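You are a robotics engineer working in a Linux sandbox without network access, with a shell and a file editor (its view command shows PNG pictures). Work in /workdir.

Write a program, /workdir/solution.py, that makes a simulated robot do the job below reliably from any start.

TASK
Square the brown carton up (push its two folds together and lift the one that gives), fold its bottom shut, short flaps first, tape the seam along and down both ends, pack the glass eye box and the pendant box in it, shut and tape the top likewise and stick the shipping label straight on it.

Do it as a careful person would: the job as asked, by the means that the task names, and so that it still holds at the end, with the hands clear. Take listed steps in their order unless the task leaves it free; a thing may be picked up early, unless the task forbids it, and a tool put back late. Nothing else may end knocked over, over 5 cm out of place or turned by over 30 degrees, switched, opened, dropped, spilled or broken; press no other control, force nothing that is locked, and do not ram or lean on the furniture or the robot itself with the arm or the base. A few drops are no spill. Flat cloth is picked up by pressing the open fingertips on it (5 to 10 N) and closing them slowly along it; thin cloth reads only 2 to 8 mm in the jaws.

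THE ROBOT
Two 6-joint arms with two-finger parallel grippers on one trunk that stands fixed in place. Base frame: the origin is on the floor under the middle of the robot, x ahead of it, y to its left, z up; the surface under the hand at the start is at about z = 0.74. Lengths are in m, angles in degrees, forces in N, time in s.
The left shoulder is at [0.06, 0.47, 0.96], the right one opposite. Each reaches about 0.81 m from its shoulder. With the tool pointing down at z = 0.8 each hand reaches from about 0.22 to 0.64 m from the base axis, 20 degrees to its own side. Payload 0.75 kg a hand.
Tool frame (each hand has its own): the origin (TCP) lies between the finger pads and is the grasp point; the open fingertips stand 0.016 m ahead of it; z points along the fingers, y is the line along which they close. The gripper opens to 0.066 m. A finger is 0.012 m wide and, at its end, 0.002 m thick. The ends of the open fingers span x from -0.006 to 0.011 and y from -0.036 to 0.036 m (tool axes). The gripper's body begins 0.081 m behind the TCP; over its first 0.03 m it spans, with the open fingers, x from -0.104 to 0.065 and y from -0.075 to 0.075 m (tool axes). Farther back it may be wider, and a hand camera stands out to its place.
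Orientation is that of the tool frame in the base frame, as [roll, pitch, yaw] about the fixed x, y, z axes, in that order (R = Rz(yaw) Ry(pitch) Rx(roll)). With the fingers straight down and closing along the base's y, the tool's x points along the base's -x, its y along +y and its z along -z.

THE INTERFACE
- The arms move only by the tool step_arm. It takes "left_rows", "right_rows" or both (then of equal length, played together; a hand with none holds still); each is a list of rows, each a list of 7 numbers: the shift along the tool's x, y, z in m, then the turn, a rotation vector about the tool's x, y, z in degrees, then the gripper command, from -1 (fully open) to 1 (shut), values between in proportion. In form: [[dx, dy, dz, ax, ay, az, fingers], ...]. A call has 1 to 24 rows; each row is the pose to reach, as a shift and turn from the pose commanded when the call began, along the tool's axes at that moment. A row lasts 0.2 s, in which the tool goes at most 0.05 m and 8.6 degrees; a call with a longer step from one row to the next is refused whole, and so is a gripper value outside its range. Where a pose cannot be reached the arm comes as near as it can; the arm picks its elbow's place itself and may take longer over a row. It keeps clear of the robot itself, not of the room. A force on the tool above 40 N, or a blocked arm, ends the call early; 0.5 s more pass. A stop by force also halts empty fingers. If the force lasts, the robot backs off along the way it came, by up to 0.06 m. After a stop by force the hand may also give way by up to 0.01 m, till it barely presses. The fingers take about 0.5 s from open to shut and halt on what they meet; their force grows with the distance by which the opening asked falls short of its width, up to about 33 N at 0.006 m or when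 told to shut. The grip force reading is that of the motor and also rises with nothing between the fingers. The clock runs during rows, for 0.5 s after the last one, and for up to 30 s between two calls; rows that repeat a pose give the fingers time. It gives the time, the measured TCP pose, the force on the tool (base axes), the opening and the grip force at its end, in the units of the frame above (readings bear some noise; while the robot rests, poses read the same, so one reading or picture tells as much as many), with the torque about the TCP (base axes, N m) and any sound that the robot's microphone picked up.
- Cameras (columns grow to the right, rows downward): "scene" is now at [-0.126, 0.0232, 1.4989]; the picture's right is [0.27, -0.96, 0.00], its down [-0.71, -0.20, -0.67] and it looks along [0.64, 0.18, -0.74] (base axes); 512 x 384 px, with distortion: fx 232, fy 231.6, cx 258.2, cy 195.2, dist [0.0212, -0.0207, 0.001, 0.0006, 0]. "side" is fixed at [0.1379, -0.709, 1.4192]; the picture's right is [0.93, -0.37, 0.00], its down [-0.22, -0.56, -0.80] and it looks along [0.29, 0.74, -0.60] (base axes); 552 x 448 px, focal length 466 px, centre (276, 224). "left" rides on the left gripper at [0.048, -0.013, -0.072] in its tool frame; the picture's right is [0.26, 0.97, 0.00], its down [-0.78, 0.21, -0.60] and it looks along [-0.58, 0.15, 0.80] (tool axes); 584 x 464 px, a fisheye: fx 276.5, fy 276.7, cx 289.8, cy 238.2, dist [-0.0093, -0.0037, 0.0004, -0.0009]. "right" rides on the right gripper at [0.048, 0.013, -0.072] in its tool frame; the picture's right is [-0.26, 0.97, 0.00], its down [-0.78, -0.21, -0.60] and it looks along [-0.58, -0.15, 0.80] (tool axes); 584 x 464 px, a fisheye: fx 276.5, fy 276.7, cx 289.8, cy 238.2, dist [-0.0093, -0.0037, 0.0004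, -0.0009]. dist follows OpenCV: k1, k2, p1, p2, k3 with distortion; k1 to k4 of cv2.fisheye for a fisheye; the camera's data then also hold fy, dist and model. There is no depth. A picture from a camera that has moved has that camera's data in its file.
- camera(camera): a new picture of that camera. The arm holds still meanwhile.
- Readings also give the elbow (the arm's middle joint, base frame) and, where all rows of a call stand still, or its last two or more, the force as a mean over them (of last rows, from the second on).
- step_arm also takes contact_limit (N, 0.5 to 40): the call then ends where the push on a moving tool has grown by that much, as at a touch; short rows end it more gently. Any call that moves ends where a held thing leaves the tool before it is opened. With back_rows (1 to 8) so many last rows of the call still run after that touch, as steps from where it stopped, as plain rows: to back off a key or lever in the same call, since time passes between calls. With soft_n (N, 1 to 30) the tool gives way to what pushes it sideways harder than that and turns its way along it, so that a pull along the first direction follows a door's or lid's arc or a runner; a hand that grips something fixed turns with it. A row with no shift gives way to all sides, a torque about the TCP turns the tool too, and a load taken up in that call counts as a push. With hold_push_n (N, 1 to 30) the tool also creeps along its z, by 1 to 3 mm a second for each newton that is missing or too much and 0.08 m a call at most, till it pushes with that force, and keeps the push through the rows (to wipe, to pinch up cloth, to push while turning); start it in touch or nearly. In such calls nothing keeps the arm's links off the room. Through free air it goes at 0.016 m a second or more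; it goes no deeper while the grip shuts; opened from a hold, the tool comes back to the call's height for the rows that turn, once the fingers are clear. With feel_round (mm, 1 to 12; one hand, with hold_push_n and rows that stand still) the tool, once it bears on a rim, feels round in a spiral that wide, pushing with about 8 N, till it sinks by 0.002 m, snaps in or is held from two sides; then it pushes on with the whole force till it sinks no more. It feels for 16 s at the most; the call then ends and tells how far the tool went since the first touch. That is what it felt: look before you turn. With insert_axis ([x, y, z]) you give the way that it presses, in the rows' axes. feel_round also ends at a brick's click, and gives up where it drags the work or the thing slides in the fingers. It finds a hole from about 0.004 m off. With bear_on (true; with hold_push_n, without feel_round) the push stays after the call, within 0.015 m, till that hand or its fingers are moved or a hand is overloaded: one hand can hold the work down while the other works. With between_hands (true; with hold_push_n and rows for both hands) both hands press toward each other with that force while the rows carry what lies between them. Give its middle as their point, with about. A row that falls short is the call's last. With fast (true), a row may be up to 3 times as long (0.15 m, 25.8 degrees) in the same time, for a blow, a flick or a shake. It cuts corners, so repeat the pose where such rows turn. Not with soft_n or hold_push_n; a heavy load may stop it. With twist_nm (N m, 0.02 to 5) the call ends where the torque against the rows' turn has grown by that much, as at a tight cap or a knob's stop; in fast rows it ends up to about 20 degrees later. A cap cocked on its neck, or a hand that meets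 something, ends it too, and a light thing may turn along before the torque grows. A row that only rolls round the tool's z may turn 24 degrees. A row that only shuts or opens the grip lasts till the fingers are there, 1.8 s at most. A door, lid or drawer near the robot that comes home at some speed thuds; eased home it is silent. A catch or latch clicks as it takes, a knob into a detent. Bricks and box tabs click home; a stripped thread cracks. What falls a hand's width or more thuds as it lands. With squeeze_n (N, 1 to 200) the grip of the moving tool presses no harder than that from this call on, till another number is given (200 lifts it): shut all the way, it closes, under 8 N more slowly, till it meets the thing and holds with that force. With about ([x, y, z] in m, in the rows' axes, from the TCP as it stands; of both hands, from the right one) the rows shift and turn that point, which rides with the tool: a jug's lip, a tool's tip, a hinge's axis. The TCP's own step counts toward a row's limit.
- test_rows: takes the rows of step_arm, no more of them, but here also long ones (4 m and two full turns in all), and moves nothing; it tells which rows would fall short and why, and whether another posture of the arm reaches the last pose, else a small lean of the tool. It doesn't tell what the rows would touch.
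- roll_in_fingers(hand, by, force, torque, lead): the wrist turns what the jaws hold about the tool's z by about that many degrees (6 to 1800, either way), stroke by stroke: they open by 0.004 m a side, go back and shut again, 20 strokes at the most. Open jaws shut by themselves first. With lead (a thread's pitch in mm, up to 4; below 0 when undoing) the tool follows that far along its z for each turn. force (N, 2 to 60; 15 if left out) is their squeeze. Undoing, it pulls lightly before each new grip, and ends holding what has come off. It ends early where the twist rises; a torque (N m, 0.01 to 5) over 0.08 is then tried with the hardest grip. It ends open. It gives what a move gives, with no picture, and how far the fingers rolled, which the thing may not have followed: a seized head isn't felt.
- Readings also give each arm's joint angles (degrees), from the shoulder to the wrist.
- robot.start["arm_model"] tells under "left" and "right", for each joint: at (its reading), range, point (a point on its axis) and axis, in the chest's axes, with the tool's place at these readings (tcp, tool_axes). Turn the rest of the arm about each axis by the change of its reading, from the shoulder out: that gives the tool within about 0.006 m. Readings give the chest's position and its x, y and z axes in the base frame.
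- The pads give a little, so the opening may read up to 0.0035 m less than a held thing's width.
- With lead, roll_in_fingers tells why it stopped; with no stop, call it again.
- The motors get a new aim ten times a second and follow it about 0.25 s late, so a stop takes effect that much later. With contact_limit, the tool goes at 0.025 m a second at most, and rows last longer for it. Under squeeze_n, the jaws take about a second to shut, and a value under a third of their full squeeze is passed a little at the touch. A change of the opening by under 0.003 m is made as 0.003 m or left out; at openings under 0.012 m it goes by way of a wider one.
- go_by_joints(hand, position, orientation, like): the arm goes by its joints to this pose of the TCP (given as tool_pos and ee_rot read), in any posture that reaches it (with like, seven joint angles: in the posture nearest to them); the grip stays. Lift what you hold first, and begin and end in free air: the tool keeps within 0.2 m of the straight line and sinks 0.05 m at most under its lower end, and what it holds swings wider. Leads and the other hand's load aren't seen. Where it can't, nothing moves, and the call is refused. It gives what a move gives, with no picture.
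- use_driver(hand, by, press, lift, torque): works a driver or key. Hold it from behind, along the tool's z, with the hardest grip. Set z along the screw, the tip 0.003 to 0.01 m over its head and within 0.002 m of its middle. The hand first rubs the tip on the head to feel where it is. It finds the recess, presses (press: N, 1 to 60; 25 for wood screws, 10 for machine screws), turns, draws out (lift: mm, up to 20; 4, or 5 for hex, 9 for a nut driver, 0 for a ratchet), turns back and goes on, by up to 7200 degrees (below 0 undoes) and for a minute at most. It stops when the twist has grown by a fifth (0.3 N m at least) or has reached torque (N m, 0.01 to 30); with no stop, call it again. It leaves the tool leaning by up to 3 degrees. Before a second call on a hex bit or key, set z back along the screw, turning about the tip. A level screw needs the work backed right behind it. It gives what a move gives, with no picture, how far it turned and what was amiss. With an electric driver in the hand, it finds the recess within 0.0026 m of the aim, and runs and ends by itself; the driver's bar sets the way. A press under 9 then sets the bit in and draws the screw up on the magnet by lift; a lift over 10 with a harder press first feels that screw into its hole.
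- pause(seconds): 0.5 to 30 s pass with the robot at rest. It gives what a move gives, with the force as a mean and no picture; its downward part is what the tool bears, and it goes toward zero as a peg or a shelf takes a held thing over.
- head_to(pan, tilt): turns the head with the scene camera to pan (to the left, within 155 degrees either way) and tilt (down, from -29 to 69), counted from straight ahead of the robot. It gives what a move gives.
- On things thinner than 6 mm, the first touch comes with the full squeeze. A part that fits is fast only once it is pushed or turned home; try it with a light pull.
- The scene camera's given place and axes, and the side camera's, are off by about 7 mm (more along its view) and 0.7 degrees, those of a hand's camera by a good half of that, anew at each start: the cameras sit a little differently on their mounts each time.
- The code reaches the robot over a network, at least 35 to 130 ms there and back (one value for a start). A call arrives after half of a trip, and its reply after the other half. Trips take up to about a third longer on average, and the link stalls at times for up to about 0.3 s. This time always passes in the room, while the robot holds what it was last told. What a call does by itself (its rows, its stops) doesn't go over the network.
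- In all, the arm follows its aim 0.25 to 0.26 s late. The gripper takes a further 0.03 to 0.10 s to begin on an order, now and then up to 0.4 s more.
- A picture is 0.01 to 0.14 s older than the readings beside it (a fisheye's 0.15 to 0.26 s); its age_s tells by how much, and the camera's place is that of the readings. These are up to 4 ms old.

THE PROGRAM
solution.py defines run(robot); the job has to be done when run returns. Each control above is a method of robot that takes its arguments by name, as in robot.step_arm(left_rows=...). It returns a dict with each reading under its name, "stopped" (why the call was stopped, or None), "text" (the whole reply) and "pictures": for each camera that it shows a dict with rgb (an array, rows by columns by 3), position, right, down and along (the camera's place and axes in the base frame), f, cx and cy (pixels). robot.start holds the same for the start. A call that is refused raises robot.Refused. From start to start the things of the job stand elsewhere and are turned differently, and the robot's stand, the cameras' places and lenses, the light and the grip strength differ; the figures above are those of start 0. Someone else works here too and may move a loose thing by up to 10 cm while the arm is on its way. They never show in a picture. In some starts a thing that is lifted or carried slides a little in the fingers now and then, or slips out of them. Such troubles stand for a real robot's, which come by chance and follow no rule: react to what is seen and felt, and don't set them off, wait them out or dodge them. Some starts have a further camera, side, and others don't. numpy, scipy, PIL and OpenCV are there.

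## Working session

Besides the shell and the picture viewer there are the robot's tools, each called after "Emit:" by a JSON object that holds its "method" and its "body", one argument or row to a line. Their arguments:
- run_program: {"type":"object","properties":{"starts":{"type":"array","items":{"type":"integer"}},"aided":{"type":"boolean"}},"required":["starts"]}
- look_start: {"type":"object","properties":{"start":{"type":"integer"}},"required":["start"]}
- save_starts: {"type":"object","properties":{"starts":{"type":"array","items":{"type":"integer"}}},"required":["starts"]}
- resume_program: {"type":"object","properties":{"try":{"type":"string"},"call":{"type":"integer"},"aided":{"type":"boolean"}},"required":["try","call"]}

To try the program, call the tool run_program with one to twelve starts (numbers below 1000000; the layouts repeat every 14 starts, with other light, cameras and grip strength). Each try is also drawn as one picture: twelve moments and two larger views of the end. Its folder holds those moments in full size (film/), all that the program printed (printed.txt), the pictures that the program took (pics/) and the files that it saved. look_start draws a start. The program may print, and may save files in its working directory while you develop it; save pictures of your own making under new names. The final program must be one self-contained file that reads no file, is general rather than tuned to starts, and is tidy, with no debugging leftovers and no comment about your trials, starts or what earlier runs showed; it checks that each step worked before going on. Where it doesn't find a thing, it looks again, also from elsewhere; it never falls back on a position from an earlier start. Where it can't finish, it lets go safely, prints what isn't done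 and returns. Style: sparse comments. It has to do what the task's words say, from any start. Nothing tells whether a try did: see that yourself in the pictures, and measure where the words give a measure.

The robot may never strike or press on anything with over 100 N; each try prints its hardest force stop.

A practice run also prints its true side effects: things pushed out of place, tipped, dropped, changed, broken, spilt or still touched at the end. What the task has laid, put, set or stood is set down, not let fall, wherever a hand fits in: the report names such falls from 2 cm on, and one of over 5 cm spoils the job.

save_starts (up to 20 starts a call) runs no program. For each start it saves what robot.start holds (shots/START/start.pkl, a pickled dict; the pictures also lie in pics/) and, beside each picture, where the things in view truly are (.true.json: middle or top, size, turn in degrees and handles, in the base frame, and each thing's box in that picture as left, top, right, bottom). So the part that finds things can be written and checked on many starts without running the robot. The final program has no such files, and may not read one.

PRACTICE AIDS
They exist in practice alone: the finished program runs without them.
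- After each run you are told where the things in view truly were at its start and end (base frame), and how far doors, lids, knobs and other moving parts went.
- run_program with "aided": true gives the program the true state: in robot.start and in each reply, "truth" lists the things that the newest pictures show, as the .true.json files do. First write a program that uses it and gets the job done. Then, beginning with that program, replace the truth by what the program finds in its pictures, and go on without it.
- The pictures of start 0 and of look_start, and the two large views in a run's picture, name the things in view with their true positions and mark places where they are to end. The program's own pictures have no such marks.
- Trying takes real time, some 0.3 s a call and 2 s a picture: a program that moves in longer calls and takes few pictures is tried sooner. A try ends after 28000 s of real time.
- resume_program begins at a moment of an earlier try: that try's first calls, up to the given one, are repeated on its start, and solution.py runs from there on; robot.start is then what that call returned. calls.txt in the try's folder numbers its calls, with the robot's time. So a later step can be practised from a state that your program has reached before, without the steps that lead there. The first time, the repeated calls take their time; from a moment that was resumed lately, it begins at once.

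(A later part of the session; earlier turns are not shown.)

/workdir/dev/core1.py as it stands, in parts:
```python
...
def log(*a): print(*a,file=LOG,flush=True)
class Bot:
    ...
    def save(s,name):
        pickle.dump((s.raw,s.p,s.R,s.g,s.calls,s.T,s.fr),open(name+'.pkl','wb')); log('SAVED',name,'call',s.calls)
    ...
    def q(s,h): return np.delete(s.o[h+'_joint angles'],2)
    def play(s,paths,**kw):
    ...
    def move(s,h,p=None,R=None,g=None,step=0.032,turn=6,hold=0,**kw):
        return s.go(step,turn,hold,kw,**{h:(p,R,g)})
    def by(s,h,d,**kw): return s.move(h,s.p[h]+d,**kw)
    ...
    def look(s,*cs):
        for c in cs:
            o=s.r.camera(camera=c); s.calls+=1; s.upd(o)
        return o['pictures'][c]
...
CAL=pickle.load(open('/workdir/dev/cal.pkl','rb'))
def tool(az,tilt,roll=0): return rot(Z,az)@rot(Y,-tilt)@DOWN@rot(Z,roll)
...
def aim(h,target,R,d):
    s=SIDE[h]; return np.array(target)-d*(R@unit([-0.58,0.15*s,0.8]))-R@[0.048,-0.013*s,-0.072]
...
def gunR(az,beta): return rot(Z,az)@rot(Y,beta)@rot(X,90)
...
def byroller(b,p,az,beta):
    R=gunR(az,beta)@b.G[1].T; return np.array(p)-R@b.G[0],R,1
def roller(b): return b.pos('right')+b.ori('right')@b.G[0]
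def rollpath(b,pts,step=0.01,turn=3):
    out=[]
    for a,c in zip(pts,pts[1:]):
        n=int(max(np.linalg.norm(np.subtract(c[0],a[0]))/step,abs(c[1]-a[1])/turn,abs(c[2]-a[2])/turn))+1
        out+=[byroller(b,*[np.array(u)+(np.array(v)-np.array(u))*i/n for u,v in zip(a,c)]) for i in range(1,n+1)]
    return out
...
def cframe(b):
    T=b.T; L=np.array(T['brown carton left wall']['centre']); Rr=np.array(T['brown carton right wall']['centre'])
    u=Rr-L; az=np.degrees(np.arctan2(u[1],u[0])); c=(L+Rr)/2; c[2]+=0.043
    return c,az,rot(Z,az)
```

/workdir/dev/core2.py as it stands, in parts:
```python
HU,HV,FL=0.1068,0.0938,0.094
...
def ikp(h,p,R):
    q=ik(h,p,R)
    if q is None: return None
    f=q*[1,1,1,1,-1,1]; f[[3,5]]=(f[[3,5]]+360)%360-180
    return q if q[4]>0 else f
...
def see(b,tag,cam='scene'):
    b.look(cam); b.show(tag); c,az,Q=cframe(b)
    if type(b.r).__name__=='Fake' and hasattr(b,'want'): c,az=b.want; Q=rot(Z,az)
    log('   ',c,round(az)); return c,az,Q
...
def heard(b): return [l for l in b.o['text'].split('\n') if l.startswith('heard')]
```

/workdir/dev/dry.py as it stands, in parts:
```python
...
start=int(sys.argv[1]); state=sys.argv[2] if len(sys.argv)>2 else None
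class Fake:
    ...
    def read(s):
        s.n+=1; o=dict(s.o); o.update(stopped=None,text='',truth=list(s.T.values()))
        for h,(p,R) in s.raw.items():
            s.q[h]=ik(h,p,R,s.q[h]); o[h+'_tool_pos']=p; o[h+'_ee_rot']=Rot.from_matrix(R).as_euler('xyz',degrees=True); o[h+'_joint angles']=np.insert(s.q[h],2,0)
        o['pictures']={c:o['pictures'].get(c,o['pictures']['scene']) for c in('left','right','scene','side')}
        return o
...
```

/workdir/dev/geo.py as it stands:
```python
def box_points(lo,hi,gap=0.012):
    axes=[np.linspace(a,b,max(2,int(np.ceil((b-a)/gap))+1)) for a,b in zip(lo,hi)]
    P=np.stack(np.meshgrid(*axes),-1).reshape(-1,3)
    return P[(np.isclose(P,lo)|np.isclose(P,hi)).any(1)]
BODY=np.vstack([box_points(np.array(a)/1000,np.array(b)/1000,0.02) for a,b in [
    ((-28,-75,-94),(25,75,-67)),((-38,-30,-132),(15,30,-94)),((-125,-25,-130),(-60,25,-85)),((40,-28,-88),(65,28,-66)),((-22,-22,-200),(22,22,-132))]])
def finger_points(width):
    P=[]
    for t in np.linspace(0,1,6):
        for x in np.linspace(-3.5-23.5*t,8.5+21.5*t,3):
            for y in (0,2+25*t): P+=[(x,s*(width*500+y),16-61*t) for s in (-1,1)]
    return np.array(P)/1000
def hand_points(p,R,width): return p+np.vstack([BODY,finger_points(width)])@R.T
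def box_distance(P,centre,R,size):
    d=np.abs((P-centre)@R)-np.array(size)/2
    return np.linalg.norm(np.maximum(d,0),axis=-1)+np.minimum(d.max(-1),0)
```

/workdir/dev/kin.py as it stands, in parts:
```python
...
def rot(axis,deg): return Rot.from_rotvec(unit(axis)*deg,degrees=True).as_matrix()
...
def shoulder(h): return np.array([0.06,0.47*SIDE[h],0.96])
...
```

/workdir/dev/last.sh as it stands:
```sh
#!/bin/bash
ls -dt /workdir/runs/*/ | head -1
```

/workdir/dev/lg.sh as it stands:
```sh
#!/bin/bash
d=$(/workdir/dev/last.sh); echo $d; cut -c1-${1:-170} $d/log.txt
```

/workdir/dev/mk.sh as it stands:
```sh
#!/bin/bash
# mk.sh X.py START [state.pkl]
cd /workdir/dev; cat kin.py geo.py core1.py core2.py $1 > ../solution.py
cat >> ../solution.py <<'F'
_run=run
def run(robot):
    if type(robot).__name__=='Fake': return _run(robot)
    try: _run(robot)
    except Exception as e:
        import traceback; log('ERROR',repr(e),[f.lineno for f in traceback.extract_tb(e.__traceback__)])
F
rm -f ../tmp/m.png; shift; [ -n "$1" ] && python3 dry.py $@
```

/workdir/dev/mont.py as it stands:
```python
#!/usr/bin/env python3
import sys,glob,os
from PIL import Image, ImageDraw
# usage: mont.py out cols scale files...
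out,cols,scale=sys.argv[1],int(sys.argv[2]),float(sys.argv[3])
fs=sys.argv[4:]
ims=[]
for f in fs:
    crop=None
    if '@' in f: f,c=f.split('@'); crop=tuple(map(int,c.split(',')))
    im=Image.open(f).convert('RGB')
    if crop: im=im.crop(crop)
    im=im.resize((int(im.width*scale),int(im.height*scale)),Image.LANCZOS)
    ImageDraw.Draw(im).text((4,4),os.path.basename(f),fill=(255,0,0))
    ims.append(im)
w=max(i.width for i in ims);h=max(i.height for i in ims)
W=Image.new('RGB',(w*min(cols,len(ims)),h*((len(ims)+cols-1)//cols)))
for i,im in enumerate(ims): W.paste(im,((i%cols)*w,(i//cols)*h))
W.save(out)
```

Emit:
{"method": "resume_program", "body": {
  "try": "037_start1",
  "call": 159,
  "aided": true
}}

```text
start 1: the program ran to its end; ended at 371 s after 48 calls; force stops 0; side effects: carton left bottom is still touched; parcel gun is still touched; picture: runs/040_start1/film.png
truly, at the start (base frame, m): brown carton middle [0.39, -0.009, 0.742], turned -88.0 degrees; glass eye box middle [0.313, 0.257, 0.765], turned 107.0 degrees; brown carton inside top [0.352, -0.01, 0.836], turned -88.0 degrees; pendant box middle [0.423, 0.271, 0.76], turned -88.0 degrees; shipping label middle [0.579, 0.175, 0.815], turned -74.0 degrees; brown carton left bottom flap middle [0.303, 0.001, 0.749], turned to 0.0 degrees (shut 90.0, open 0.0); brown carton front bottom flap middle [0.299, -0.012, 0.742], turned to 0.0 degrees (shut 90.0, open 0.0); brown carton left wall middle [0.389, 0.004, 0.749], turned to 2.0 degrees (shut 90.0, open 0.0); brown carton back bottom flap middle [0.306, -0.197, 0.752], turned to 0.0 degrees (shut 90.0, open 0.0); brown carton back wall middle [0.396, -0.193, 0.752], turned to 178.0 degrees (shut 90.0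, open 0.0); brown carton left top flap middle [0.475, 0.007, 0.749], turned to 0.0 degrees (shut 90.0, open 0.0); brown carton front top flap middle [0.48, -0.005, 0.742], turned to 0.0 degrees (shut 90.0, open 0.0); brown carton back top flap middle [0.486, -0.19, 0.752], turned to 0.0 degrees (shut 90.0, open 0.0); label feeder middle [0.604, 0.182, 0.777], turned -74.0 degrees
truly, at the end (base frame, m): brown carton middle [0.319, 0.124, 0.876], turned -103.0 degrees; glass eye box middle [0.312, 0.272, 0.765], turned 113.0 degrees; brown carton inside top [0.411, 0.102, 0.913], turned -103.0 degrees; pendant box middle [0.426, 0.281, 0.76], turned -88.0 degrees; shipping label middle [0.582, 0.176, 0.815], turned -74.0 degrees; brown carton left wall middle [0.435, 0.205, 0.876], turned to 88.9 degrees (shut 90.0, open 0.0); brown carton left bottom flap middle [0.425, 0.164, 0.894], turned to 117.0 degrees (shut 90.0, open 0.0); red tape gun middle [0.399, -0.193, 1.076], turned 69.0 degrees; brown carton back bottom flap middle [0.472, 0.084, 0.955], turned to 41.0 degrees (shut 90.0, open 0.0); brown carton back wall middle [0.502, 0.077, 0.876], turned to 91.1 degrees (shut 90.0, open 0.0); brown carton left top flap middle [0.435, 0.203, 0.79], turned to 1.5 degrees (shut 90.0, open 0.0); brown carton front bottom flap middle [0.355, 0.116, 0.949], turned to 51.2 degrees (shut 90.0, open 0.0); brown carton right bottom flap middle [0.397, 0.042, 0.917], turned to 88.0 degrees (shut 90.0, open 0.0); brown carton back top flap middle [0.497, 0.078, 0.786], turned to 5.5 degrees (shut 90.0, open 0.0); label feeder middle [0.604, 0.182, 0.777], turned -74.0 degrees; brown carton front top flap middle [0.319, 0.124, 0.786], turned to 0.4 degrees (shut 90.0,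 open 0.0)
truly, parts that move: brown carton left bottom flap turns from 90 (shut) to 0 (open) degrees: 0 at the start, 0 to 121.6 on the way, 117 at the end; brown carton front bottom flap turns from 90 (shut) to 0 (open) degrees: 0 at the start, 0 to 90.2 on the way, 51.2 at the end; brown carton left wall turns from 90 (shut) to 0 (open) degrees: 2 at the start, 2 to 92 on the way, 88.9 at the end; brown carton back bottom flap turns from 90 (shut) to 0 (open) degrees: 0 at the start, 0 to 90.2 on the way, 41 at the end; brown carton back wall turns from 90 (shut) to 0 (open) degrees: 178 at the start, 88 to 178 on the way, 91.1 at the end; brown carton left top flap turns from 90 (shut) to 0 (open) degrees: 0 at the start, 0 to 1.8 on the way, 1.5 at the end; brown carton front top flap turns from 90 (shut) to 0 (open) degrees: 0 at the start, -5.2 to 0.4 on the way, 0.4 at the end; brown carton back top flap turns from 90 (shut) to 0 (open) degrees: 0 at the start, 0 to 7.7 on the way, 5.5 at the end
```

```bash
cd /workdir; dev/lg.sh 150 | grep -vE "^[0-9]+ [0-9]+ \(|^    \[" | sed 's/lb=.*fb/fb/;s/rb=.*//' ; d=$(dev/last.sh); python3 dev/mont.py tmp/m.png 3 2 $(for f in $(ls $d/pics/*scene.png | tail -6); do echo $f@160,130,360,270; done)
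```

```text
/workdir/runs/040_start1/
160 309 l [0.396 0.014 0.922] e [ 0 -4 16] [-2  0 -1] F [ 0 -2 13] w 66.1
161 310 r [ 0.406 -0.073  1.158] e [-3  4  8] [ 0 -2 -1] F [-2 -7 -6] w 21.7
162 312 r [ 0.398 -0.281  1.145] e [-1  3  6] [-1 -2  0] F [ 2  3 -2] w 21.7
163 313 r [ 0.398 -0.271  1.045] e [ 1  0 12] [ 0 -2  0] F [ 0 -1 -2] w 21.7
164 315 r [ 0.399 -0.226  1.045] e [ 6 -9  9] [-3 -2  0] F [-2 -6 -5] w 22.0
165 318 r [ 0.399 -0.226  1.085] e [ 4 -6  2] [-4 -2  0] F [ 0 -2 -7] w 22.0
TRUTH 166 up 98 0.026 ([0.312, -0.071, 0.876], -91.0, 90) fb=90 kb=90 
   roller [110.   3. -32.]
167 319 r [ 0.398 -0.271  1.085] e [0 2 7] [ 0 -2  0] F [ 3  3 -2] w 21.7
168 320 r [ 0.398 -0.326  1.017] e [3 1 7] [-1 -2  0] F [ 3  1 -4] w 21.7
169 322 r [ 0.398 -0.287  1.017] e [ 5 -8  9] [-4 -3  1] F [-3 -6 -4] w 21.7
170 324 r [ 0.398 -0.287  1.057] e [ 4 -7  3] [-3 -2  0] F [ 2 -3 -8] w 22.0
TRUTH 171 up 115 0.02 ([0.312, -0.071, 0.876], -91.0, 90) fb=90 kb=90 
   roller [115.   3. -34.]
172 325 r [ 0.398 -0.326  1.057] e [2 0 6] [-1 -2  0] F [ 4  2 -4] w 21.7
173 327 r [ 0.398 -0.326  1.017] e [ 2 -1 11] [ 0 -2  0] F [ 0  0 -2] w 21.7
174 329 r [ 0.398 -0.279  1.017] e [  6 -10  10] [-4 -3  0] F [-1 -6 -3] w 22.4
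175 331 r [ 0.398 -0.279  1.057] e [ 4 -7  2] [-4 -2  0] F [ 1 -4 -7] w 22.4
TRUTH 176 up 115 0.028 ([0.312, -0.071, 0.876], -91.0, 90) fb=90 kb=90 
   roller [108.   4. -36.]
177 332 r [ 0.398 -0.326  1.057] e [1 1 6] [-1 -2  0] F [ 3  1 -3] w 21.7
178 333 r [ 0.398 -0.271  1.045] e [ 0  1 10] [ 1 -2  0] F [-2 -2 -6] w 21.7
179 336 r [ 0.399 -0.216  1.045] e [  6 -10   9] [-4 -3  0] F [-3 -7 -6] w 22.4
180 338 r [ 0.399 -0.216  1.085] e [ 6 -7  1] [-4 -2  0] F [ 0 -3 -7] w 22.4
TRUTH 181 up 98 0.036 ([0.312, -0.071, 0.876], -91.0, 90) fb=90 kb=90 
   roller [103.   5. -33.]
182 339 r [ 0.398 -0.271  1.085] e [1 2 6] [-1 -2 -1] F [ 2  4 -4] w 21.7
183 340 r [ 0.398 -0.326  1.017] e [3 1 7] [-1 -2  0] F [ 3  1 -4] w 21.7
184 343 r [ 0.398 -0.269  1.017] e [  6 -11   9] [-4 -3  0] F [-2 -7 -3] w 23.2
185 345 r [ 0.398 -0.269  1.057] e [ 4 -8  2] [-4 -2  0] F [ 1 -3 -7] w 23.2
TRUTH 186 up 115 0.038 ([0.312, -0.071, 0.876], -91.0, 90) fb=90 kb=90 
   roller [101.   3. -36.]
187 346 r [ 0.398 -0.326  1.057] e [2 0 6] [-1 -2  0] F [ 3  2 -4] w 21.7
SAVED wall call 187
188 349 r [ 0.398 -0.269  1.057] e [  5 -11   8] [-4 -3  0] F [-2 -6 -5] w 23.2
189 353 r [ 0.399 -0.147  1.117] e [  8 -13   9] [-5 -2  0] F [-1 -9 -5] w 25.1 heard: rip
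TRUTH 190 over ([0.316, -0.069, 0.877], -90.0, 90) fb=90 kb=90 
   roller [70.  8.  2.]
SAVED mid call 190
191 354 l [0.396 0.044 0.952] e [5 5 0] [0 1 1] F [ 4 -3  2] w 66.1
192 355 l [0.396 0.164 0.972] e [ 3  6 -5] [0 1 0] F [ 4 -3 -1] w 66.1 heard: snap
TRUTH 193 free ([0.312, 0.015, 0.902], -92.0, 90) fb=52 kb=52 
   roller [122.   1. -22.]
194 359 r [ 0.4   -0.039  1.11 ] e [ 15 -15   5] [-5 -2  0] F [ -3 -12  -6] w 24.3 heard: rip
TRUTH 195 end ([0.321, 0.059, 0.877], -85.0, 90) fb=51 kb=51 
   roller [76.  1. -5.]
SAVED end call 195
196 361 l [0.462 0.199 0.893] e [ 6  2 33] [-5 -4 -1] F [-12   7  27] w 65.0
197 365 r [0.401 0.036 1.12 ] e [ 24 -24  15] [-7 -3 -1] F [ -6 -20   0] w 28.1
TRUTH 198 out ([0.329, 0.128, 0.885], -100.0, 90) fb=51 kb=39 
   roller [51. 23.  5.]
200 367 r [ 0.401 -0.009  1.077] e [ 14 -11  -1] [-10  -3   2] F [ 2 -2  0] w 28.9 heard: snap
TRUTH 201 cut ([0.324, 0.126, 0.88], -102.0, 90) fb=51 kb=42 
   roller [ 47.  15. -40.]
203 369 r [ 0.401 -0.009  1.137] e [ 9 -8 -3] [-7 -3  1] F [-2 -8 -6] w 27.7
204 371 r [ 0.401 -0.209  1.167] e [-2  3  5] [-1 -2  0] F [ 2  3 -2] w 21.7
TRUTH 205 away ([0.319, 0.124, 0.876], -103.0, 90) fb=51 kb=41 
   roller [204.  30.  69.]
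SAVED cut call 207
```

View /workdir/tmp/m.png

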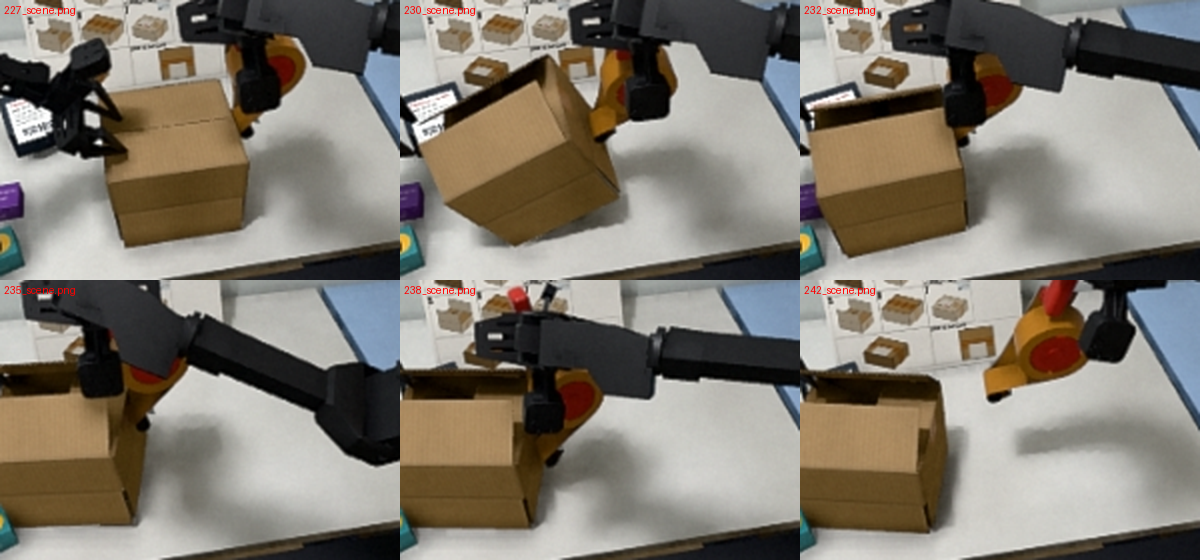

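```bash
cd /workdir
cat > dev/e22.py <<'E'
def run(robot):
    b=Bot(robot,CAL[1],'/workdir/runs/039_start1/mid.pkl'); c,az,Q=cframe(b)
    Gi=tool(0,38).T; b.G=(np.array([-0.1613,-0.0381,0.1233]),Gi); r=0.011
    P=lambda u,z:c+Q@[u,-0.007,z]
    def st(tag):
        cc,_,QQ=see(b,tag); log('   roller',(QQ.T@(roller(b)-cc)*1000).round())
    def roll(*pts,step=0.005): b.play({'right':rollpath(b,[(P(u,z),az,be) for u,z,be in pts],step)})
    roll((0.04,-0.005,80),(0.0,-0.007,85)); st('half')
    b.by('left',[0,0.03,0.03]); b.by('left',[0,0.12,0.02]); st('free')
    R=tool(-50,30); b.move('left',aim('left',P(-HU-0.02,0),R,0.27),R)
    roll((0,-0.007,85),(-0.095,-0.005,95),step=0.008); st('end'); b.look('left'); b.save('end')
    roll((-0.095,-0.005,95),(-0.112,0.005,95),(-0.135,0.008,95)); st('out'); b.look('left')
    roll((-0.135,0.008,95),(-0.17,0.008,95)); st('out'); b.look('left')
    for be in (103,111,119):
        roll((-0.17,0.008,be-8),(-0.17,0.008,be)); h=heard(b); st('cut'); 
        if h and 'snap' in h[0]: break
    b.look('left'); b.by('right',[0,0,0.08]); b.by('right',[0,-0.2,0.0]); st('away'); b.look('left','side'); b.save('cut')
E
dev/mk.sh e22.py 1 039_start1/mid.pkl
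```

```text
   roller [-136.   -8.    6.]
174 left red tape gun -13
DRY FAIL RuntimeError('limit right [0.4041 0.0387 1.1259] None') [268, 261] <FrameSummary file <string>, line 88 in play>
```

```bash
cd /workdir; sed -i 's/(-0.135,0.008,95)/(-0.135,0.004,100)/g; s/(-0.17,0.008,95)/(-0.16,0.002,101)/; s/for be in (103,111,119)/for be in (109,117,125)/; s/(-0.17,0.008,be-8),(-0.17,0.008,be)/(-0.16,0.002,be-8),(-0.16,0.002,be)/; s/b.by(.right.,\[0,0,0.08\])/b.by("right",[0,-0.03,0.06])/' dev/e22.py; dev/mk.sh e22.py 1 039_start1/mid.pkl
```

```text
174 left red tape gun -13
dry ok
```

Emit:
{"method": "resume_program", "body": {
  "try": "039_start1",
  "call": 171,
  "aided": true
}}

```text
start 1: the program ran to its end; ended at 330 s after 7 calls; force stops 0; side effects: none; picture: runs/041_start1/film.png
truly, at the start (base frame, m): brown carton middle [0.39, -0.009, 0.742], turned -88.0 degrees; glass eye box middle [0.313, 0.257, 0.765], turned 107.0 degrees; brown carton inside top [0.352, -0.01, 0.836], turned -88.0 degrees; pendant box middle [0.423, 0.271, 0.76], turned -88.0 degrees; shipping label middle [0.579, 0.175, 0.815], turned -74.0 degrees; brown carton left bottom flap middle [0.303, 0.001, 0.749], turned to 0.0 degrees (shut 90.0, open 0.0); brown carton front bottom flap middle [0.299, -0.012, 0.742], turned to 0.0 degrees (shut 90.0, open 0.0); brown carton left wall middle [0.389, 0.004, 0.749], turned to 2.0 degrees (shut 90.0, open 0.0); brown carton back bottom flap middle [0.306, -0.197, 0.752], turned to 0.0 degrees (shut 90.0, open 0.0); brown carton back wall middle [0.396, -0.193, 0.752], turned to 178.0 degrees (shut 90.0, open 0.0); brown carton left top flap middle [0.475, 0.007, 0.749], turned to 0.0 degrees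 (shut 90.0, open 0.0); brown carton front top flap middle [0.48, -0.005, 0.742], turned to 0.0 degrees (shut 90.0, open 0.0); brown carton back top flap middle [0.486, -0.19, 0.752], turned to 0.0 degrees (shut 90.0, open 0.0); label feeder middle [0.604, 0.182, 0.777], turned -74.0 degrees
truly, at the end (base frame, m): brown carton middle [0.307, -0.053, 0.876], turned -92.0 degrees; glass eye box middle [0.313, 0.257, 0.765], turned 107.0 degrees; brown carton inside top [0.401, -0.056, 0.914], turned -92.0 degrees; pendant box middle [0.423, 0.271, 0.76], turned -88.0 degrees; shipping label middle [0.579, 0.175, 0.815], turned -74.0 degrees; brown carton left wall middle [0.404, 0.051, 0.876], turned to 89.9 degrees (shut 90.0, open 0.0); brown carton left bottom flap middle [0.403, 0.004, 0.918], turned to 87.6 degrees (shut 90.0, open 0.0); brown carton front bottom flap middle [0.343, -0.054, 0.949], turned to 51.8 degrees (shut 90.0, open 0.0); brown carton left top flap middle [0.404, 0.05, 0.79], turned to 0.6 degrees (shut 90.0, open 0.0); brown carton back bottom flap middle [0.458, -0.057, 0.949], turned to 51.8 degrees (shut 90.0, open 0.0); brown carton right bottom flap middle [0.399, -0.116, 0.918], turned to 87.6 degrees (shut 90.0, open 0.0); brown carton front top flap middle [0.307, -0.053, 0.786], turned to 0.1 degrees (shut 90.0, open 0.0); brown carton back wall middle [0.495, -0.058, 0.876], turned to 90.1 degrees (shut 90.0, open 0.0); label feeder middle [0.604, 0.182, 0.777], turned -74.0 degrees
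truly, parts that move: brown carton left bottom flap turns from 90 (shut) to 0 (open) degrees: 0 at the start, 0 to 89.9 on the way, 87.6 at the end; brown carton front bottom flap turns from 90 (shut) to 0 (open) degrees: 0 at the start, 0 to 90.2 on the way, 51.8 at the end; brown carton left wall turns from 90 (shut) to 0 (open) degrees: 2 at the start, 2 to 92 on the way, 89.9 at the end; brown carton back bottom flap turns from 90 (shut) to 0 (open) degrees: 0 at the start, 0 to 90.2 on the way, 51.8 at the end; brown carton back wall turns from 90 (shut) to 0 (open) degrees: 178 at the start, 88 to 178 on the way, 90.1 at the end; brown carton left top flap turns from 90 (shut) to 0 (open) degrees: 0 at the start, 0 to 0.6 on the way, 0.6 at the end; brown carton front top flap turns from 90 (shut) to 0 (open) degrees: 0 at the start, -2.5 to 0.1 on the way, 0.1 at the end; brown carton back top flap turns from 90 (shut) to 0 (open) degrees: 0 at the start, 0 to 0 on the way, 0 at the end
```

```bash
cd /workdir; dev/lg.sh 150 | grep -vE "^[0-9]+ [0-9]+ \(|^    \[" | sed 's/lb=.*fb/fb/;s/rb=.*//' ; d=$(dev/last.sh); python3 dev/mont.py tmp/m.png 3 1.3 $(for f in $(ls $d/pics/*left.png); do echo $f@140,60,440,330; done) $(ls $d/pics/*side.png)@150,60,450,330
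```

```text
/workdir/runs/041_start1/
172 326 r [ 0.39  -0.095  1.219] e [0 0 0] [0 0 0] F [-1 -1  0] w 0.0
TRUTH 173 half ([0.311, -0.069, 0.876], -91.0, 90) fb=86 kb=87 
   roller [ 5. -8. 95.]
174 327 l [0.396 0.044 0.955] e [-1 -4 13] [-2  0 -1] F [ 5 -4  1] w 66.1
175 328 l [0.396 0.164 0.975] e [ 1 -2  6] [-1  0 -1] F [ 5 -2 -1] w 66.1
TRUTH 176 free ([0.307, -0.053, 0.876], -92.0, 90) fb=52 kb=52 
   roller [10. -6. 95.]
177 330 l [0.272 0.168 0.989] e [-1 -1  7] [-2  0 -1] F [ 2 -2  0] w 66.1
ERROR Refused('row 1 steps farther than a row can; nothing moved') [269, 259, 255, 95, 67, 53]ls: cannot access '/workdir/runs/041_start1//pics/*left.png': No such file or directory
ls: cannot access '/workdir/runs/041_start1//pics/*side.png': No such file or directory
Traceback (most recent call last):
  File "/workdir/dev/mont.py", line 11, in <module>
    im=Image.open(f).convert('RGB')
       ~~~~~~~~~~^^^
FileNotFoundError: [Errno 2] No such file or directory: ''
```

View /workdir/tmp/m.png

```text
The path /workdir/tmp/m.png does not exist. Please provide a valid path.
```

```bash
cd /workdir; d=$(dev/last.sh); ls $d/film | tr '\n' ' '; cat $d/printed.txt | head; sed -n '120,172p' $d/calls.txt | tr '\n' ';' ; echo; sed -n '120,172p' runs/039_start1/calls.txt | tr '\n' ';'; python3 dev/mont.py tmp/m.png 3 0.8 $(ls $d/film/*.png | sed -n '5,10p')
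```

```text
00_308s.png 01_308s.png 02_323s.png 03_323s.png 04_323s.png 05_326s.png 06_326s.png 07_328s.png 08_328s.png 09_328s.png 10_330s.png 11_330s.png 120 276.8 s camera;121 278.6 s step_arm;122 278.7 s camera;123 281.7 s step_arm;124 281.8 s camera;125 283.2 s head_to;126 283.3 s camera;127 284.6 s step_arm;128 284.7 s camera;129 285.9 s step_arm;130 286.0 s camera;131 287.2 s step_arm;132 287.3 s camera;133 288.5 s step_arm;134 288.6 s camera;135 289.8 s step_arm;136 289.9 s camera;137 291.1 s step_arm;138 291.2 s camera;139 292.4 s step_arm;140 292.5 s camera;141 293.7 s step_arm;142 293.8 s camera;143 293.9 s camera;144 294.1 s camera;145 295.2 s head_to;146 296.3 s step_arm;147 296.4 s camera;148 298.1 s step_arm;149 298.1 s camera;150 299.2 s step_arm;151 299.3 s camera;152 301.9 s step_arm;153 302.0 s camera;154 305.8 s step_arm;155 305.9 s camera;156 308.1 s step_arm;157 308.2 s camera;158 308.3 s camera;159 308.4 s camera;160 309.2 s step_arm;161 311.2 s step_arm;162 312.4 s step_arm;163 314.4 s step_arm;164 314.5 s camera;165 316.3 s step_arm;166 316.4 s camera;167 317.4 s step_arm;168 319.3 s step_arm;169 319.4 s camera;170 323.2 s step_arm;171 323.3 s camera;172 325.7 s step_arm;
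120 276.8 s camera;121 278.6 s step_arm;122 278.7 s camera;123 281.7 s step_arm;124 281.8 s camera;125 283.2 s head_to;126 283.3 s camera;127 284.6 s step_arm;128 284.7 s camera;129 285.9 s step_arm;130 286.0 s camera;131 287.2 s step_arm;132 287.3 s camera;133 288.5 s step_arm;134 288.6 s camera;135 289.8 s step_arm;136 289.9 s camera;137 291.1 s step_arm;138 291.2 s camera;139 292.4 s step_arm;140 292.5 s camera;141 293.7 s step_arm;142 293.8 s camera;143 293.9 s camera;144 294.1 s camera;145 295.2 s head_to;146 296.3 s step_arm;147 296.4 s camera;148 298.1 s step_arm;149 298.1 s camera;150 299.2 s step_arm;151 299.3 s camera;152 301.9 s step_arm;153 302.0 s camera;154 305.8 s step_arm;155 305.9 s camera;156 308.1 s step_arm;157 308.2 s camera;158 308.3 s camera;159 308.4 s camera;160 309.2 s step_arm;161 311.2 s step_arm;162 312.6 s step_arm;163 314.6 s step_arm;164 314.6 s camera;165 316.5 s step_arm;166 316.6 s camera;167 317.6 s step_arm;168 319.4 s step_arm;169 319.5 s camera;170 323.3 s step_arm;171 323.4 s camera;172 327.0 s step_arm;
```

View /workdir/tmp/m.png

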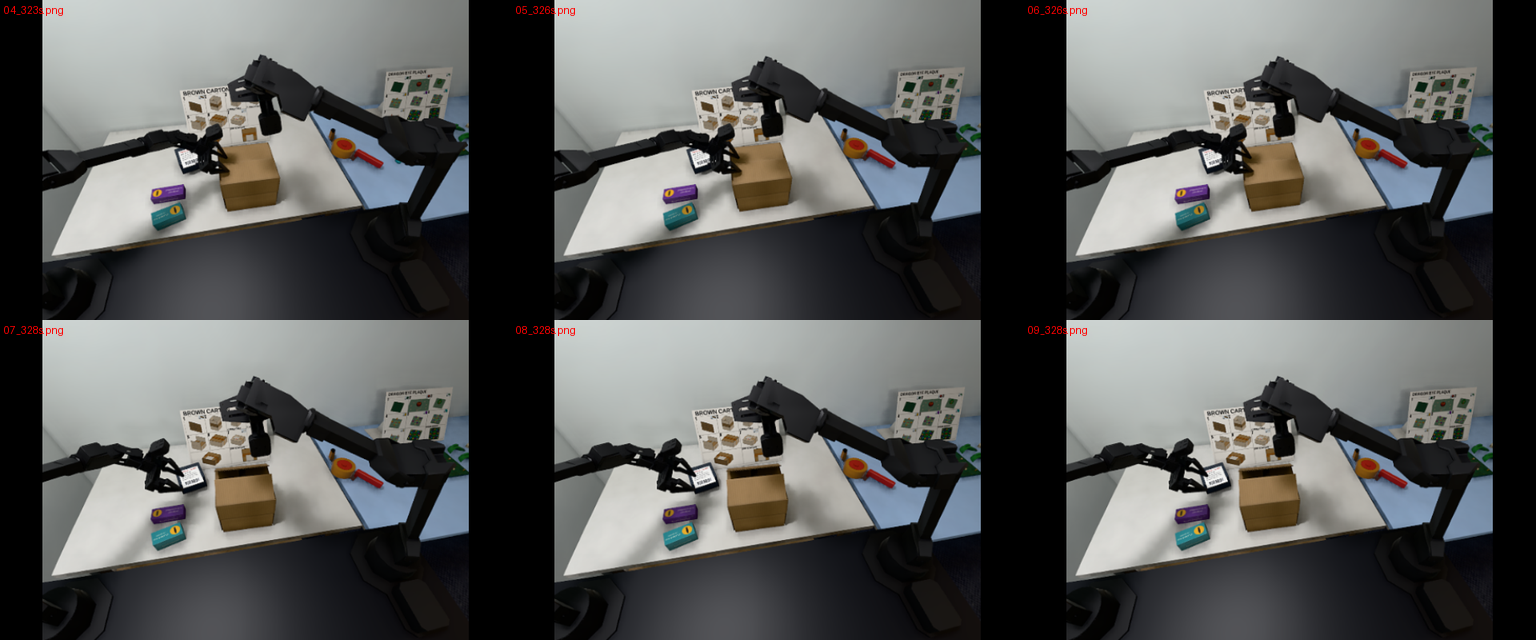

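```bash
cd /workdir
cat > dev/e22.py <<'E'
def run(robot):
    b=Bot(robot,CAL[1],'/workdir/runs/037_start1/mid.pkl'); c,az,Q=cframe(b)
    Gi=tool(0,38).T; b.G=(np.array([-0.1613,-0.0381,0.1233]),Gi); r=0.011
    P=lambda u,z:c+Q@[u,-0.007,z]
    def st(tag):
        cc,_,QQ=see(b,tag); log('   roller',(QQ.T@(roller(b)-cc)*1000).round())
        if b.o['right_width']<0.01: raise RuntimeError('lost')
    def roll(*pts,step=0.005):
        b.move('right',*byroller(b,P(*pts[0][:2]),az,pts[0][2]),step=0.01); b.play({'right':rollpath(b,[(P(u,z),az,be) for u,z,be in pts],step)})
    b.by('left',[0,0,-0.003])
    b.by('right',[0,0,0.03]); b.move('right',*byroller(b,P(HU+0.04,0.03),az,98)); be=135
    roll((HU+0.04,0.03,98),(HU+0.03,-0.065,be),step=0.02)
    for d in (0.008,0.015,0.022):
        U=HU+r-d; b.move('right',*byroller(b,P(HU+0.03,-0.065),az,be))
        roll((U,-0.065,be),(U,-0.03,be)); h=heard(b); st(f'up {be} {d}')
        if h: break
        b.move('right',*byroller(b,P(HU+0.03,-0.03),az,be))
    roll((U,-0.03,be),(U,-0.012,100),(U,0.005,90),(HU-0.02,0.0,85),(HU-0.03,-0.007,85),(0.0,-0.007,85)); st('half')
    b.by('left',[0,0.03,0.03]); b.by('left',[0,0.12,0.02]); st('free')
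    R=tool(-50,30); b.move('left',aim('left',P(-HU-0.02,0),R,0.27),R)
    roll((0,-0.007,85),(-0.095,-0.005,95),step=0.008); st('end'); b.look('left'); b.save('end')
    roll((-0.095,-0.005,95),(-0.112,0.005,95),(-0.135,0.004,100)); st('out'); b.look('left')
    roll((-0.135,0.004,100),(-0.16,0.002,101)); st('out'); b.look('left')
    for be in (109,117,125):
        roll((-0.16,0.002,be-8),(-0.16,0.002,be)); h=heard(b); st('cut'); 
        if h and 'snap' in h[0]: break
    b.look('left'); b.by('right',[0,-0.03,0.06]); b.by('right',[0,-0.2,0.0]); st('away'); b.look('left','side'); b.save('cut')
E
dev/mk.sh e22.py 1 037_start1/mid.pkl
```

```text
163 0 r [ 0.398 -0.281  1.145] e [-1 -1  0] [0 0 0] F [0 0 0] w 66.1 
160 left red tape gun -28
DRY FAIL RuntimeError('limit right [ 0.3975 -0.3524  1.0312] [  13.6376  -27.0523  140.4341   45.6764   11.0797 -189.7402]') [278, 260] <FrameSummary file <string>, line 88 in play>
```

```bash
cd /workdir; cat > tmp/s3.py <<'E'
import os; os.chdir('/workdir/tmp/dry')
exec(''.join(open('/workdir/dev/'+f).read() for f in ('kin.py','geo.py','core1.py','core2.py')))
Gi=tool(0,38).T; G0=np.array([-0.1613,-0.0381,0.1233])
def pose(p,az,be):
    R=gunR(az,be)@Gi.T; return p-R@G0,R
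for rim in (0.919,0.833):
  for cy in (-0.13,-0.085,-0.04):
    for A in (-110,-90,-75,-60,-45,-30,-15,0):
        c=np.array([0.39,cy,rim]); Q=rot(Z,A); out=[]
        for u,z,be in [(0.118,-0.05,145),(0.118,-0.05,130),(0.118,-0.01,100),(0.09,0.011,85),(-0.1,0.011,85),(-0.17,0.011,100),(-0.17,0.011,115),(-0.118,-0.05,10)]:
            p,R=pose(c+Q@[u,0,z],A,be); q=ikp('right',p,R); d=np.linalg.norm(p-0.1997*R[:,2]-shoulder('right'))
            out.append('      --      ' if q is None else f'{d:.2f} {q[3]:4.0f}{q[4]:4.0f}{q[5]:5.0f}'[1:])
        print(cy,f'{A:4d}','|'.join(out))
E
python3 tmp/s3.py
```

```text
-0.13 -110 .08 -176  12   58|.16  -68  34  -50|.35  -53  72  -83|.45  -52  87  -97|.60  -55 104 -116|.58  -51  89  -95|.50  -55  68  -69|      --      
-0.13  -90 .20  107  52   99|.22   91  28  120|.34  -36  41 -121|.42  -48  64 -116|.55  -49  81 -114|.53  -47  69 -100|.45  -51  48  -81|      --      
-0.13  -75 .31   94  59  106|.31   84  44  115|.37    1  30 -169|.42  -36  48 -138|.51  -46  67 -121|.50  -43  55 -109|.43  -40  33  -99|      --      
-0.13  -60 .41   82  66  117|.40   75  55  119|.41   32  36  151|.42  -12  37 -170|.48  -40  53 -133|.46  -32  42 -126|.41  -10  24 -138|      --      
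-0.13  -45 .52   73  76  129|.49   67  67  125|.46   44  48  133|.45   16  38  154|.45  -25  41 -154|.44  -10  34 -155|.40   32  28  172|.54  -84  89 -146
-0.13  -30       --      |.58   62  83  136|.52   47  62  125|.48   34  48  129|.43    1  36  172|.42   21  36  166|.41   51  43  144|.44  -90  81 -129
-0.13  -15       --      |      --      |.58   49  78  124|.51   42  60  115|.42   29  43  136|.41   42  48  136|.43   56  60  129|.33  -99  77 -114
-0.13    0       --      |      --      |      --      |.55   47  75  108|.42   45  57  111|.42   50  65  117|.45   57  76  119|.21 -110  76 -101
-0.085 -110 .10 -112  39   14|.18  -75  46  -33|.37  -53  75  -79|.48  -52  90  -96|      --      |      --      |.53  -54  72  -71|      --      
-0.085  -90 .19  122  45   94|.22  102  16  116|.36  -43  45 -110|.45  -49  68 -113|.59  -49  88 -119|.57  -47  74 -103|.49  -51  52  -81|      --      
-0.085  -75 .30  101  53  105|.30   89  36  116|.38  -13  30 -151|.44  -40  51 -132|.55  -46  71 -122|.53  -42  59 -110|.46  -42  37  -97|      --      
-0.085  -60 .41   86  61  117|.40   77  49  120|.42   23  33  163|.44  -20  39 -161|.51  -40  57 -132|.49  -33  46 -124|.44  -17  26 -129|      --      
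-0.085  -45 .51   75  72  130|.49   68  63  127|.47   39  45  140|.46    8  38  164|.48  -28  44 -150|.47  -14  36 -150|.43   23  27 -177|.59  -84  89 -158
-0.085  -30       --      |.58   62  79  139|.53   45  59  130|.49   28  46  137|.45   -4  37  179|.45   15  35  174|.43   47  39  151|.48  -90  80 -135
-0.085  -15       --      |      --      |.59   46  77  130|.53   39  58  121|.44   23  41  143|.44   38  45  142|.45   55  56  134|.37 -100  75 -119
-0.085    0       --      |      --      |      --      |.57   44  73  114|.45   41  53  117|.45   49  61  122|.47   57  72  124|.25 -114  73 -104
-0.04 -110 .13 -105  51   20|.21  -77  52  -24|.40  -53  78  -76|.51  -52  94  -97|      --      |      --      |.57  -53  78  -76|      --      
-0.04  -90 .19  140  38   85|.23  147   6   78|.38  -47  49 -103|.48  -50  71 -112|      --      |      --      |.53  -49  56  -83|      --      
-0.04  -75 .29  109  48  102|.31   94  28  115|.40  -23  32 -138|.47  -42  55 -129|.58  -45  78 -127|.57  -41  65 -113|.50  -42  41  -96|      --      
-0.04  -60 .40   90  56  117|.40   79  43  122|.43   13  31  176|.47  -25  42 -154|.54  -39  61 -134|.53  -33  50 -124|.47  -22  29 -123|      --      
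-0.04  -45 .51   77  67  131|.50   69  58  130|.49   34  42  148|.49    1  39  173|.51  -29  48 -149|.50  -17  39 -146|.46   15  27 -167|      --      
-0.04  -30       --      |.59   61  76  144|.54   41  57  137|.51   23  45  145|.49   -9  39 -175|.48    9  36 -179|.46   42  37  158|.53  -89  79 -143
-0.04  -15       --      |      --      |.60   43  80  139|.55   35  58  128|.47   18  40  150|.47   33  44  149|.47   52  53  139|.41 -100  72 -124
-0.04    0       --      |      --      |      --      |.59   41  75  121|.47   38  51  122|.47   46  58  127|.50   56  70  129|.29 -116  70 -108
-0.13 -110 .05 -179  96   61|.10 -120  37   12|.29  -59  62  -67|.40  -54  77  -84|.57  -52  90  -97|.55  -53  78  -81|.46  -62  60  -54|      --      
-0.13  -90 .19  123  64   70|.18  130  38   73|.28  -55  28  -98|.37  -56  54 -101|.51  -53  71 -101|.49  -53  58  -86|.41  -65  40  -61|      --      
-0.13  -75 .30  103  61   87|.28  104  45   88|.31    3  12 -171|.36  -49  35 -121|.47  -53  56 -107|.45  -53  44  -94|.38  -64  23  -72|      --      
-0.13  -60 .41   88  65  103|.38   85  53  100|.36   52  23  128|.37  -21  21 -161|.43  -50  41 -117|.41  -46  30 -109|.36  -29   8 -118|      --      
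-0.13  -45 .51   76  74  119|.48   73  63  112|.42   57  38  115|.39   26  23  142|.39  -38  27 -139|.38  -18  18 -146|.36   62  16  139|.55  -84  88 -138
-0.13  -30 .61   69  91  146|.56   64  77  125|.48   55  53  111|.43   45  35  114|.37    2  20  171|.37   35  21  150|.36   69  34  121|.45  -91  81 -119
-0.13  -15       --      |      --      |.54   53  68  110|.47   51  49  101|.36   43  29  119|.36   55  37  118|.38   66  52  112|.34 -102  80 -101
-0.13    0       --      |      --      |.60   51  87  116|.51   52  64   94|.37   55  46   95|.37   58  56  102|.41   61  68  105|.23 -114  84  -81
-0.085 -110 .07 -144  80   70|.13 -107  47   12|.32  -59  65  -63|.43  -53  81  -84|.60  -54 101 -108|.59  -52  85  -87|.50  -59  64  -57|      --      
-0.085  -90 .18  138  63   67|.18  151  33   63|.30  -60  34  -88|.40  -56  58  -99|.55  -52  76 -104|.53  -52  63  -90|.45  -62  43  -64|      --      
-0.085  -75 .29  112  58   84|.28  113  40   85|.33  -28  14 -135|.39  -52  40 -116|.51  -51  60 -109|.49  -51  48  -96|.42  -62  27  -74|      --      
-0.085  -60 .40   93  61  102|.38   90  48  100|.37   42  18  143|.39  -31  25 -147|.47  -49  45 -118|.45  -45  33 -108|.40  -40  12 -105|      --      
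-0.085  -45 .51   79  69  119|.48   75  58  114|.43   53  34  122|.41   13  22  158|.43  -39  31 -136|.42  -24  21 -139|.39   50  13  154|.59  -84  89 -152
-0.085  -30       --      |.57   65  73  128|.49   53  49  116|.45   39  32  123|.40   -8  21 -177|.40   26  20  162|.39   66  30  127|.49  -91  80 -126
-0.085  -15       --      |      --      |.56   51  65  116|.49   47  47  107|.39   36  26  129|.39   52  34  124|.41   66  48  117|.38 -103  77 -107
-0.085    0       --      |      --      |      --      |.53   50  62  100|.39   52  42  101|.40   57  51  107|.44   62  65  110|.26 -118  81  -88
-0.04 -110 .11 -128  71   64|.17 -100  51   12|.35  -58  68  -62|.47  -52  84  -84|      --      |      --      |.54  -57  69  -62|      --      
-0.04  -90 .18  153  62   65|.20  173  31   51|.33  -61  39  -83|.43  -55  62  -98|.59  -50  83 -111|.57  -49  69  -95|.49  -59  47  -68|      --      
-0.04  -75 .29  122  55   82|.28  124  35   81|.35  -43  18 -116|.42  -52  44 -113|.55  -49  65 -113|.53  -48  53  -99|.46  -58  31  -77|      --      
-0.04  -60 .40   99  57  101|.38   95  43  100|.39   26  16  162|.42  -37  28 -139|.50  -47  49 -120|.49  -43  37 -110|.43  -41  16 -102|      --      
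-0.04  -45 .51   81  65  120|.48   77  54  116|.44   48  30  131|.44    1  23  173|.47  -39  34 -135|.45  -26  24 -135|.42   33  12  174|      --      
-0.04  -30       --      |.58   65  70  131|.51   50  46  122|.47   32  31  133|.44  -14  23 -169|.43   16  20  173|.42   61  27  135|.53  -91  79 -135
-0.04  -15       --      |      --      |.57   49  64  122|.51   43  45  114|.42   28  25  138|.42   47  31  132|.44   64  45  122|.42 -103  75 -113
-0.04    0       --      |      --      |      --      |.55   47  61  106|.42   49  39  107|.42   56  48  112|.46   62  62  114|.30 -120  77  -94
```

```bash
cd /workdir; python3 - <<'E'
s=open('dev/e22.py').read()
a=s.index("    b.by('right',[0,0,0.03]); b.move"); z=s.index("    b.by('left',[0,0.03,0.03])")
s=s[:a]+"""    b.by('right',[0,0,0.02]); roll((0.10,0.02,85),(0.10,-0.007,85),(0.0,-0.007,85)); st('half')\n"""+s[z:]
open('dev/e23.py','w').write(s)
E
dev/mk.sh e23.py 1 037_start1/mid.pkl
```

```text
160 left red tape gun -28
166 left red tape gun -28
167 left red tape gun -2
dry ok
```

Emit:
{"method": "resume_program", "body": {
  "try": "037_start1",
  "call": 159,
  "aided": true
}}

```text
start 1: the program ran to its end; ended at 343 s after 34 calls; force stops 0; side effects: parcel gun is still touched; picture: runs/042_start1/film.png
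truly, at the start (base frame, m): brown carton middle [0.39, -0.009, 0.742], turned -88.0 degrees; glass eye box middle [0.313, 0.257, 0.765], turned 107.0 degrees; brown carton inside top [0.352, -0.01, 0.836], turned -88.0 degrees; pendant box middle [0.423, 0.271, 0.76], turned -88.0 degrees; shipping label middle [0.579, 0.175, 0.815], turned -74.0 degrees; brown carton left bottom flap middle [0.303, 0.001, 0.749], turned to 0.0 degrees (shut 90.0, open 0.0); brown carton front bottom flap middle [0.299, -0.012, 0.742], turned to 0.0 degrees (shut 90.0, open 0.0); brown carton left wall middle [0.389, 0.004, 0.749], turned to 2.0 degrees (shut 90.0, open 0.0); brown carton back bottom flap middle [0.306, -0.197, 0.752], turned to 0.0 degrees (shut 90.0, open 0.0); brown carton back wall middle [0.396, -0.193, 0.752], turned to 178.0 degrees (shut 90.0, open 0.0); brown carton left top flap middle [0.475, 0.007, 0.749], turned to 0.0 degrees (shut 90.0, open 0.0); brown carton front top flap middle [0.48, -0.005, 0.742], turned to 0.0 degrees (shut 90.0, open 0.0); brown carton back top flap middle [0.486, -0.19, 0.752], turned to 0.0 degrees (shut 90.0, open 0.0); label feeder middle [0.604, 0.182, 0.777], turned -74.0 degrees
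truly, at the end (base frame, m): brown carton middle [0.308, -0.211, 0.876], turned -88.0 degrees; glass eye box middle [0.313, 0.257, 0.765], turned 107.0 degrees; brown carton inside top [0.402, -0.208, 0.914], turned -88.0 degrees; pendant box middle [0.423, 0.271, 0.76], turned -88.0 degrees; shipping label middle [0.579, 0.175, 0.815], turned -74.0 degrees; red tape gun middle [0.406, -0.189, 1.013], turned 97.0 degrees; brown carton right bottom flap middle [0.403, -0.264, 0.916], turned to 90.0 degrees (shut 90.0, open 0.0); brown carton front bottom flap middle [0.355, -0.209, 0.919], turned to 90.2 degrees (shut 90.0, open 0.0); brown carton back bottom flap middle [0.449, -0.2, 0.919], turned to 90.2 degrees (shut 90.0, open 0.0); brown carton left bottom flap middle [0.402, -0.144, 0.916], turned to 90.0 degrees (shut 90.0, open 0.0); brown carton right wall middle [0.406, -0.311, 0.876], turned to 92.0 degrees (shut 90.0, open 0.0); brown carton back wall middle [0.496, -0.198, 0.876], turned to 88.0 degrees (shut 90.0, open 0.0); brown carton left wall middle [0.399, -0.098, 0.876], turned to 92.0 degrees (shut 90.0, open 0.0); brown carton left top flap middle [0.399, -0.098, 0.79], turned to 0.6 degrees (shut 90.0, open 0.0); brown carton front top flap middle [0.309, -0.211, 0.786], turned to 1.1 degrees (shut 90.0, open 0.0); brown carton back top flap middle [0.496, -0.198, 0.786], turned to 0.3 degrees (shut 90.0, open 0.0)
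truly, parts that move: brown carton left bottom flap turns from 90 (shut) to 0 (open) degrees: 0 at the start, 0 to 90 on the way, 90 at the end; brown carton front bottom flap turns from 90 (shut) to 0 (open) degrees: 0 at the start, 0 to 90.3 on the way, 90.2 at the end; brown carton left wall turns from 90 (shut) to 0 (open) degrees: 2 at the start, 2 to 92 on the way, 92 at the end; brown carton back bottom flap turns from 90 (shut) to 0 (open) degrees: 0 at the start, 0 to 90.3 on the way, 90.2 at the end; brown carton back wall turns from 90 (shut) to 0 (open) degrees: 178 at the start, 88 to 178 on the way, 88 at the end; brown carton left top flap turns from 90 (shut) to 0 (open) degrees: 0 at the start, 0 to 0.6 on the way, 0.6 at the end; brown carton front top flap turns from 90 (shut) to 0 (open) degrees: 0 at the start, -3.7 to 1.1 on the way, 1.1 at the end; brown carton back top flap turns from 90 (shut) to 0 (open) degrees: 0 at the start, 0 to 0.3 on the way, 0.3 at the end
```

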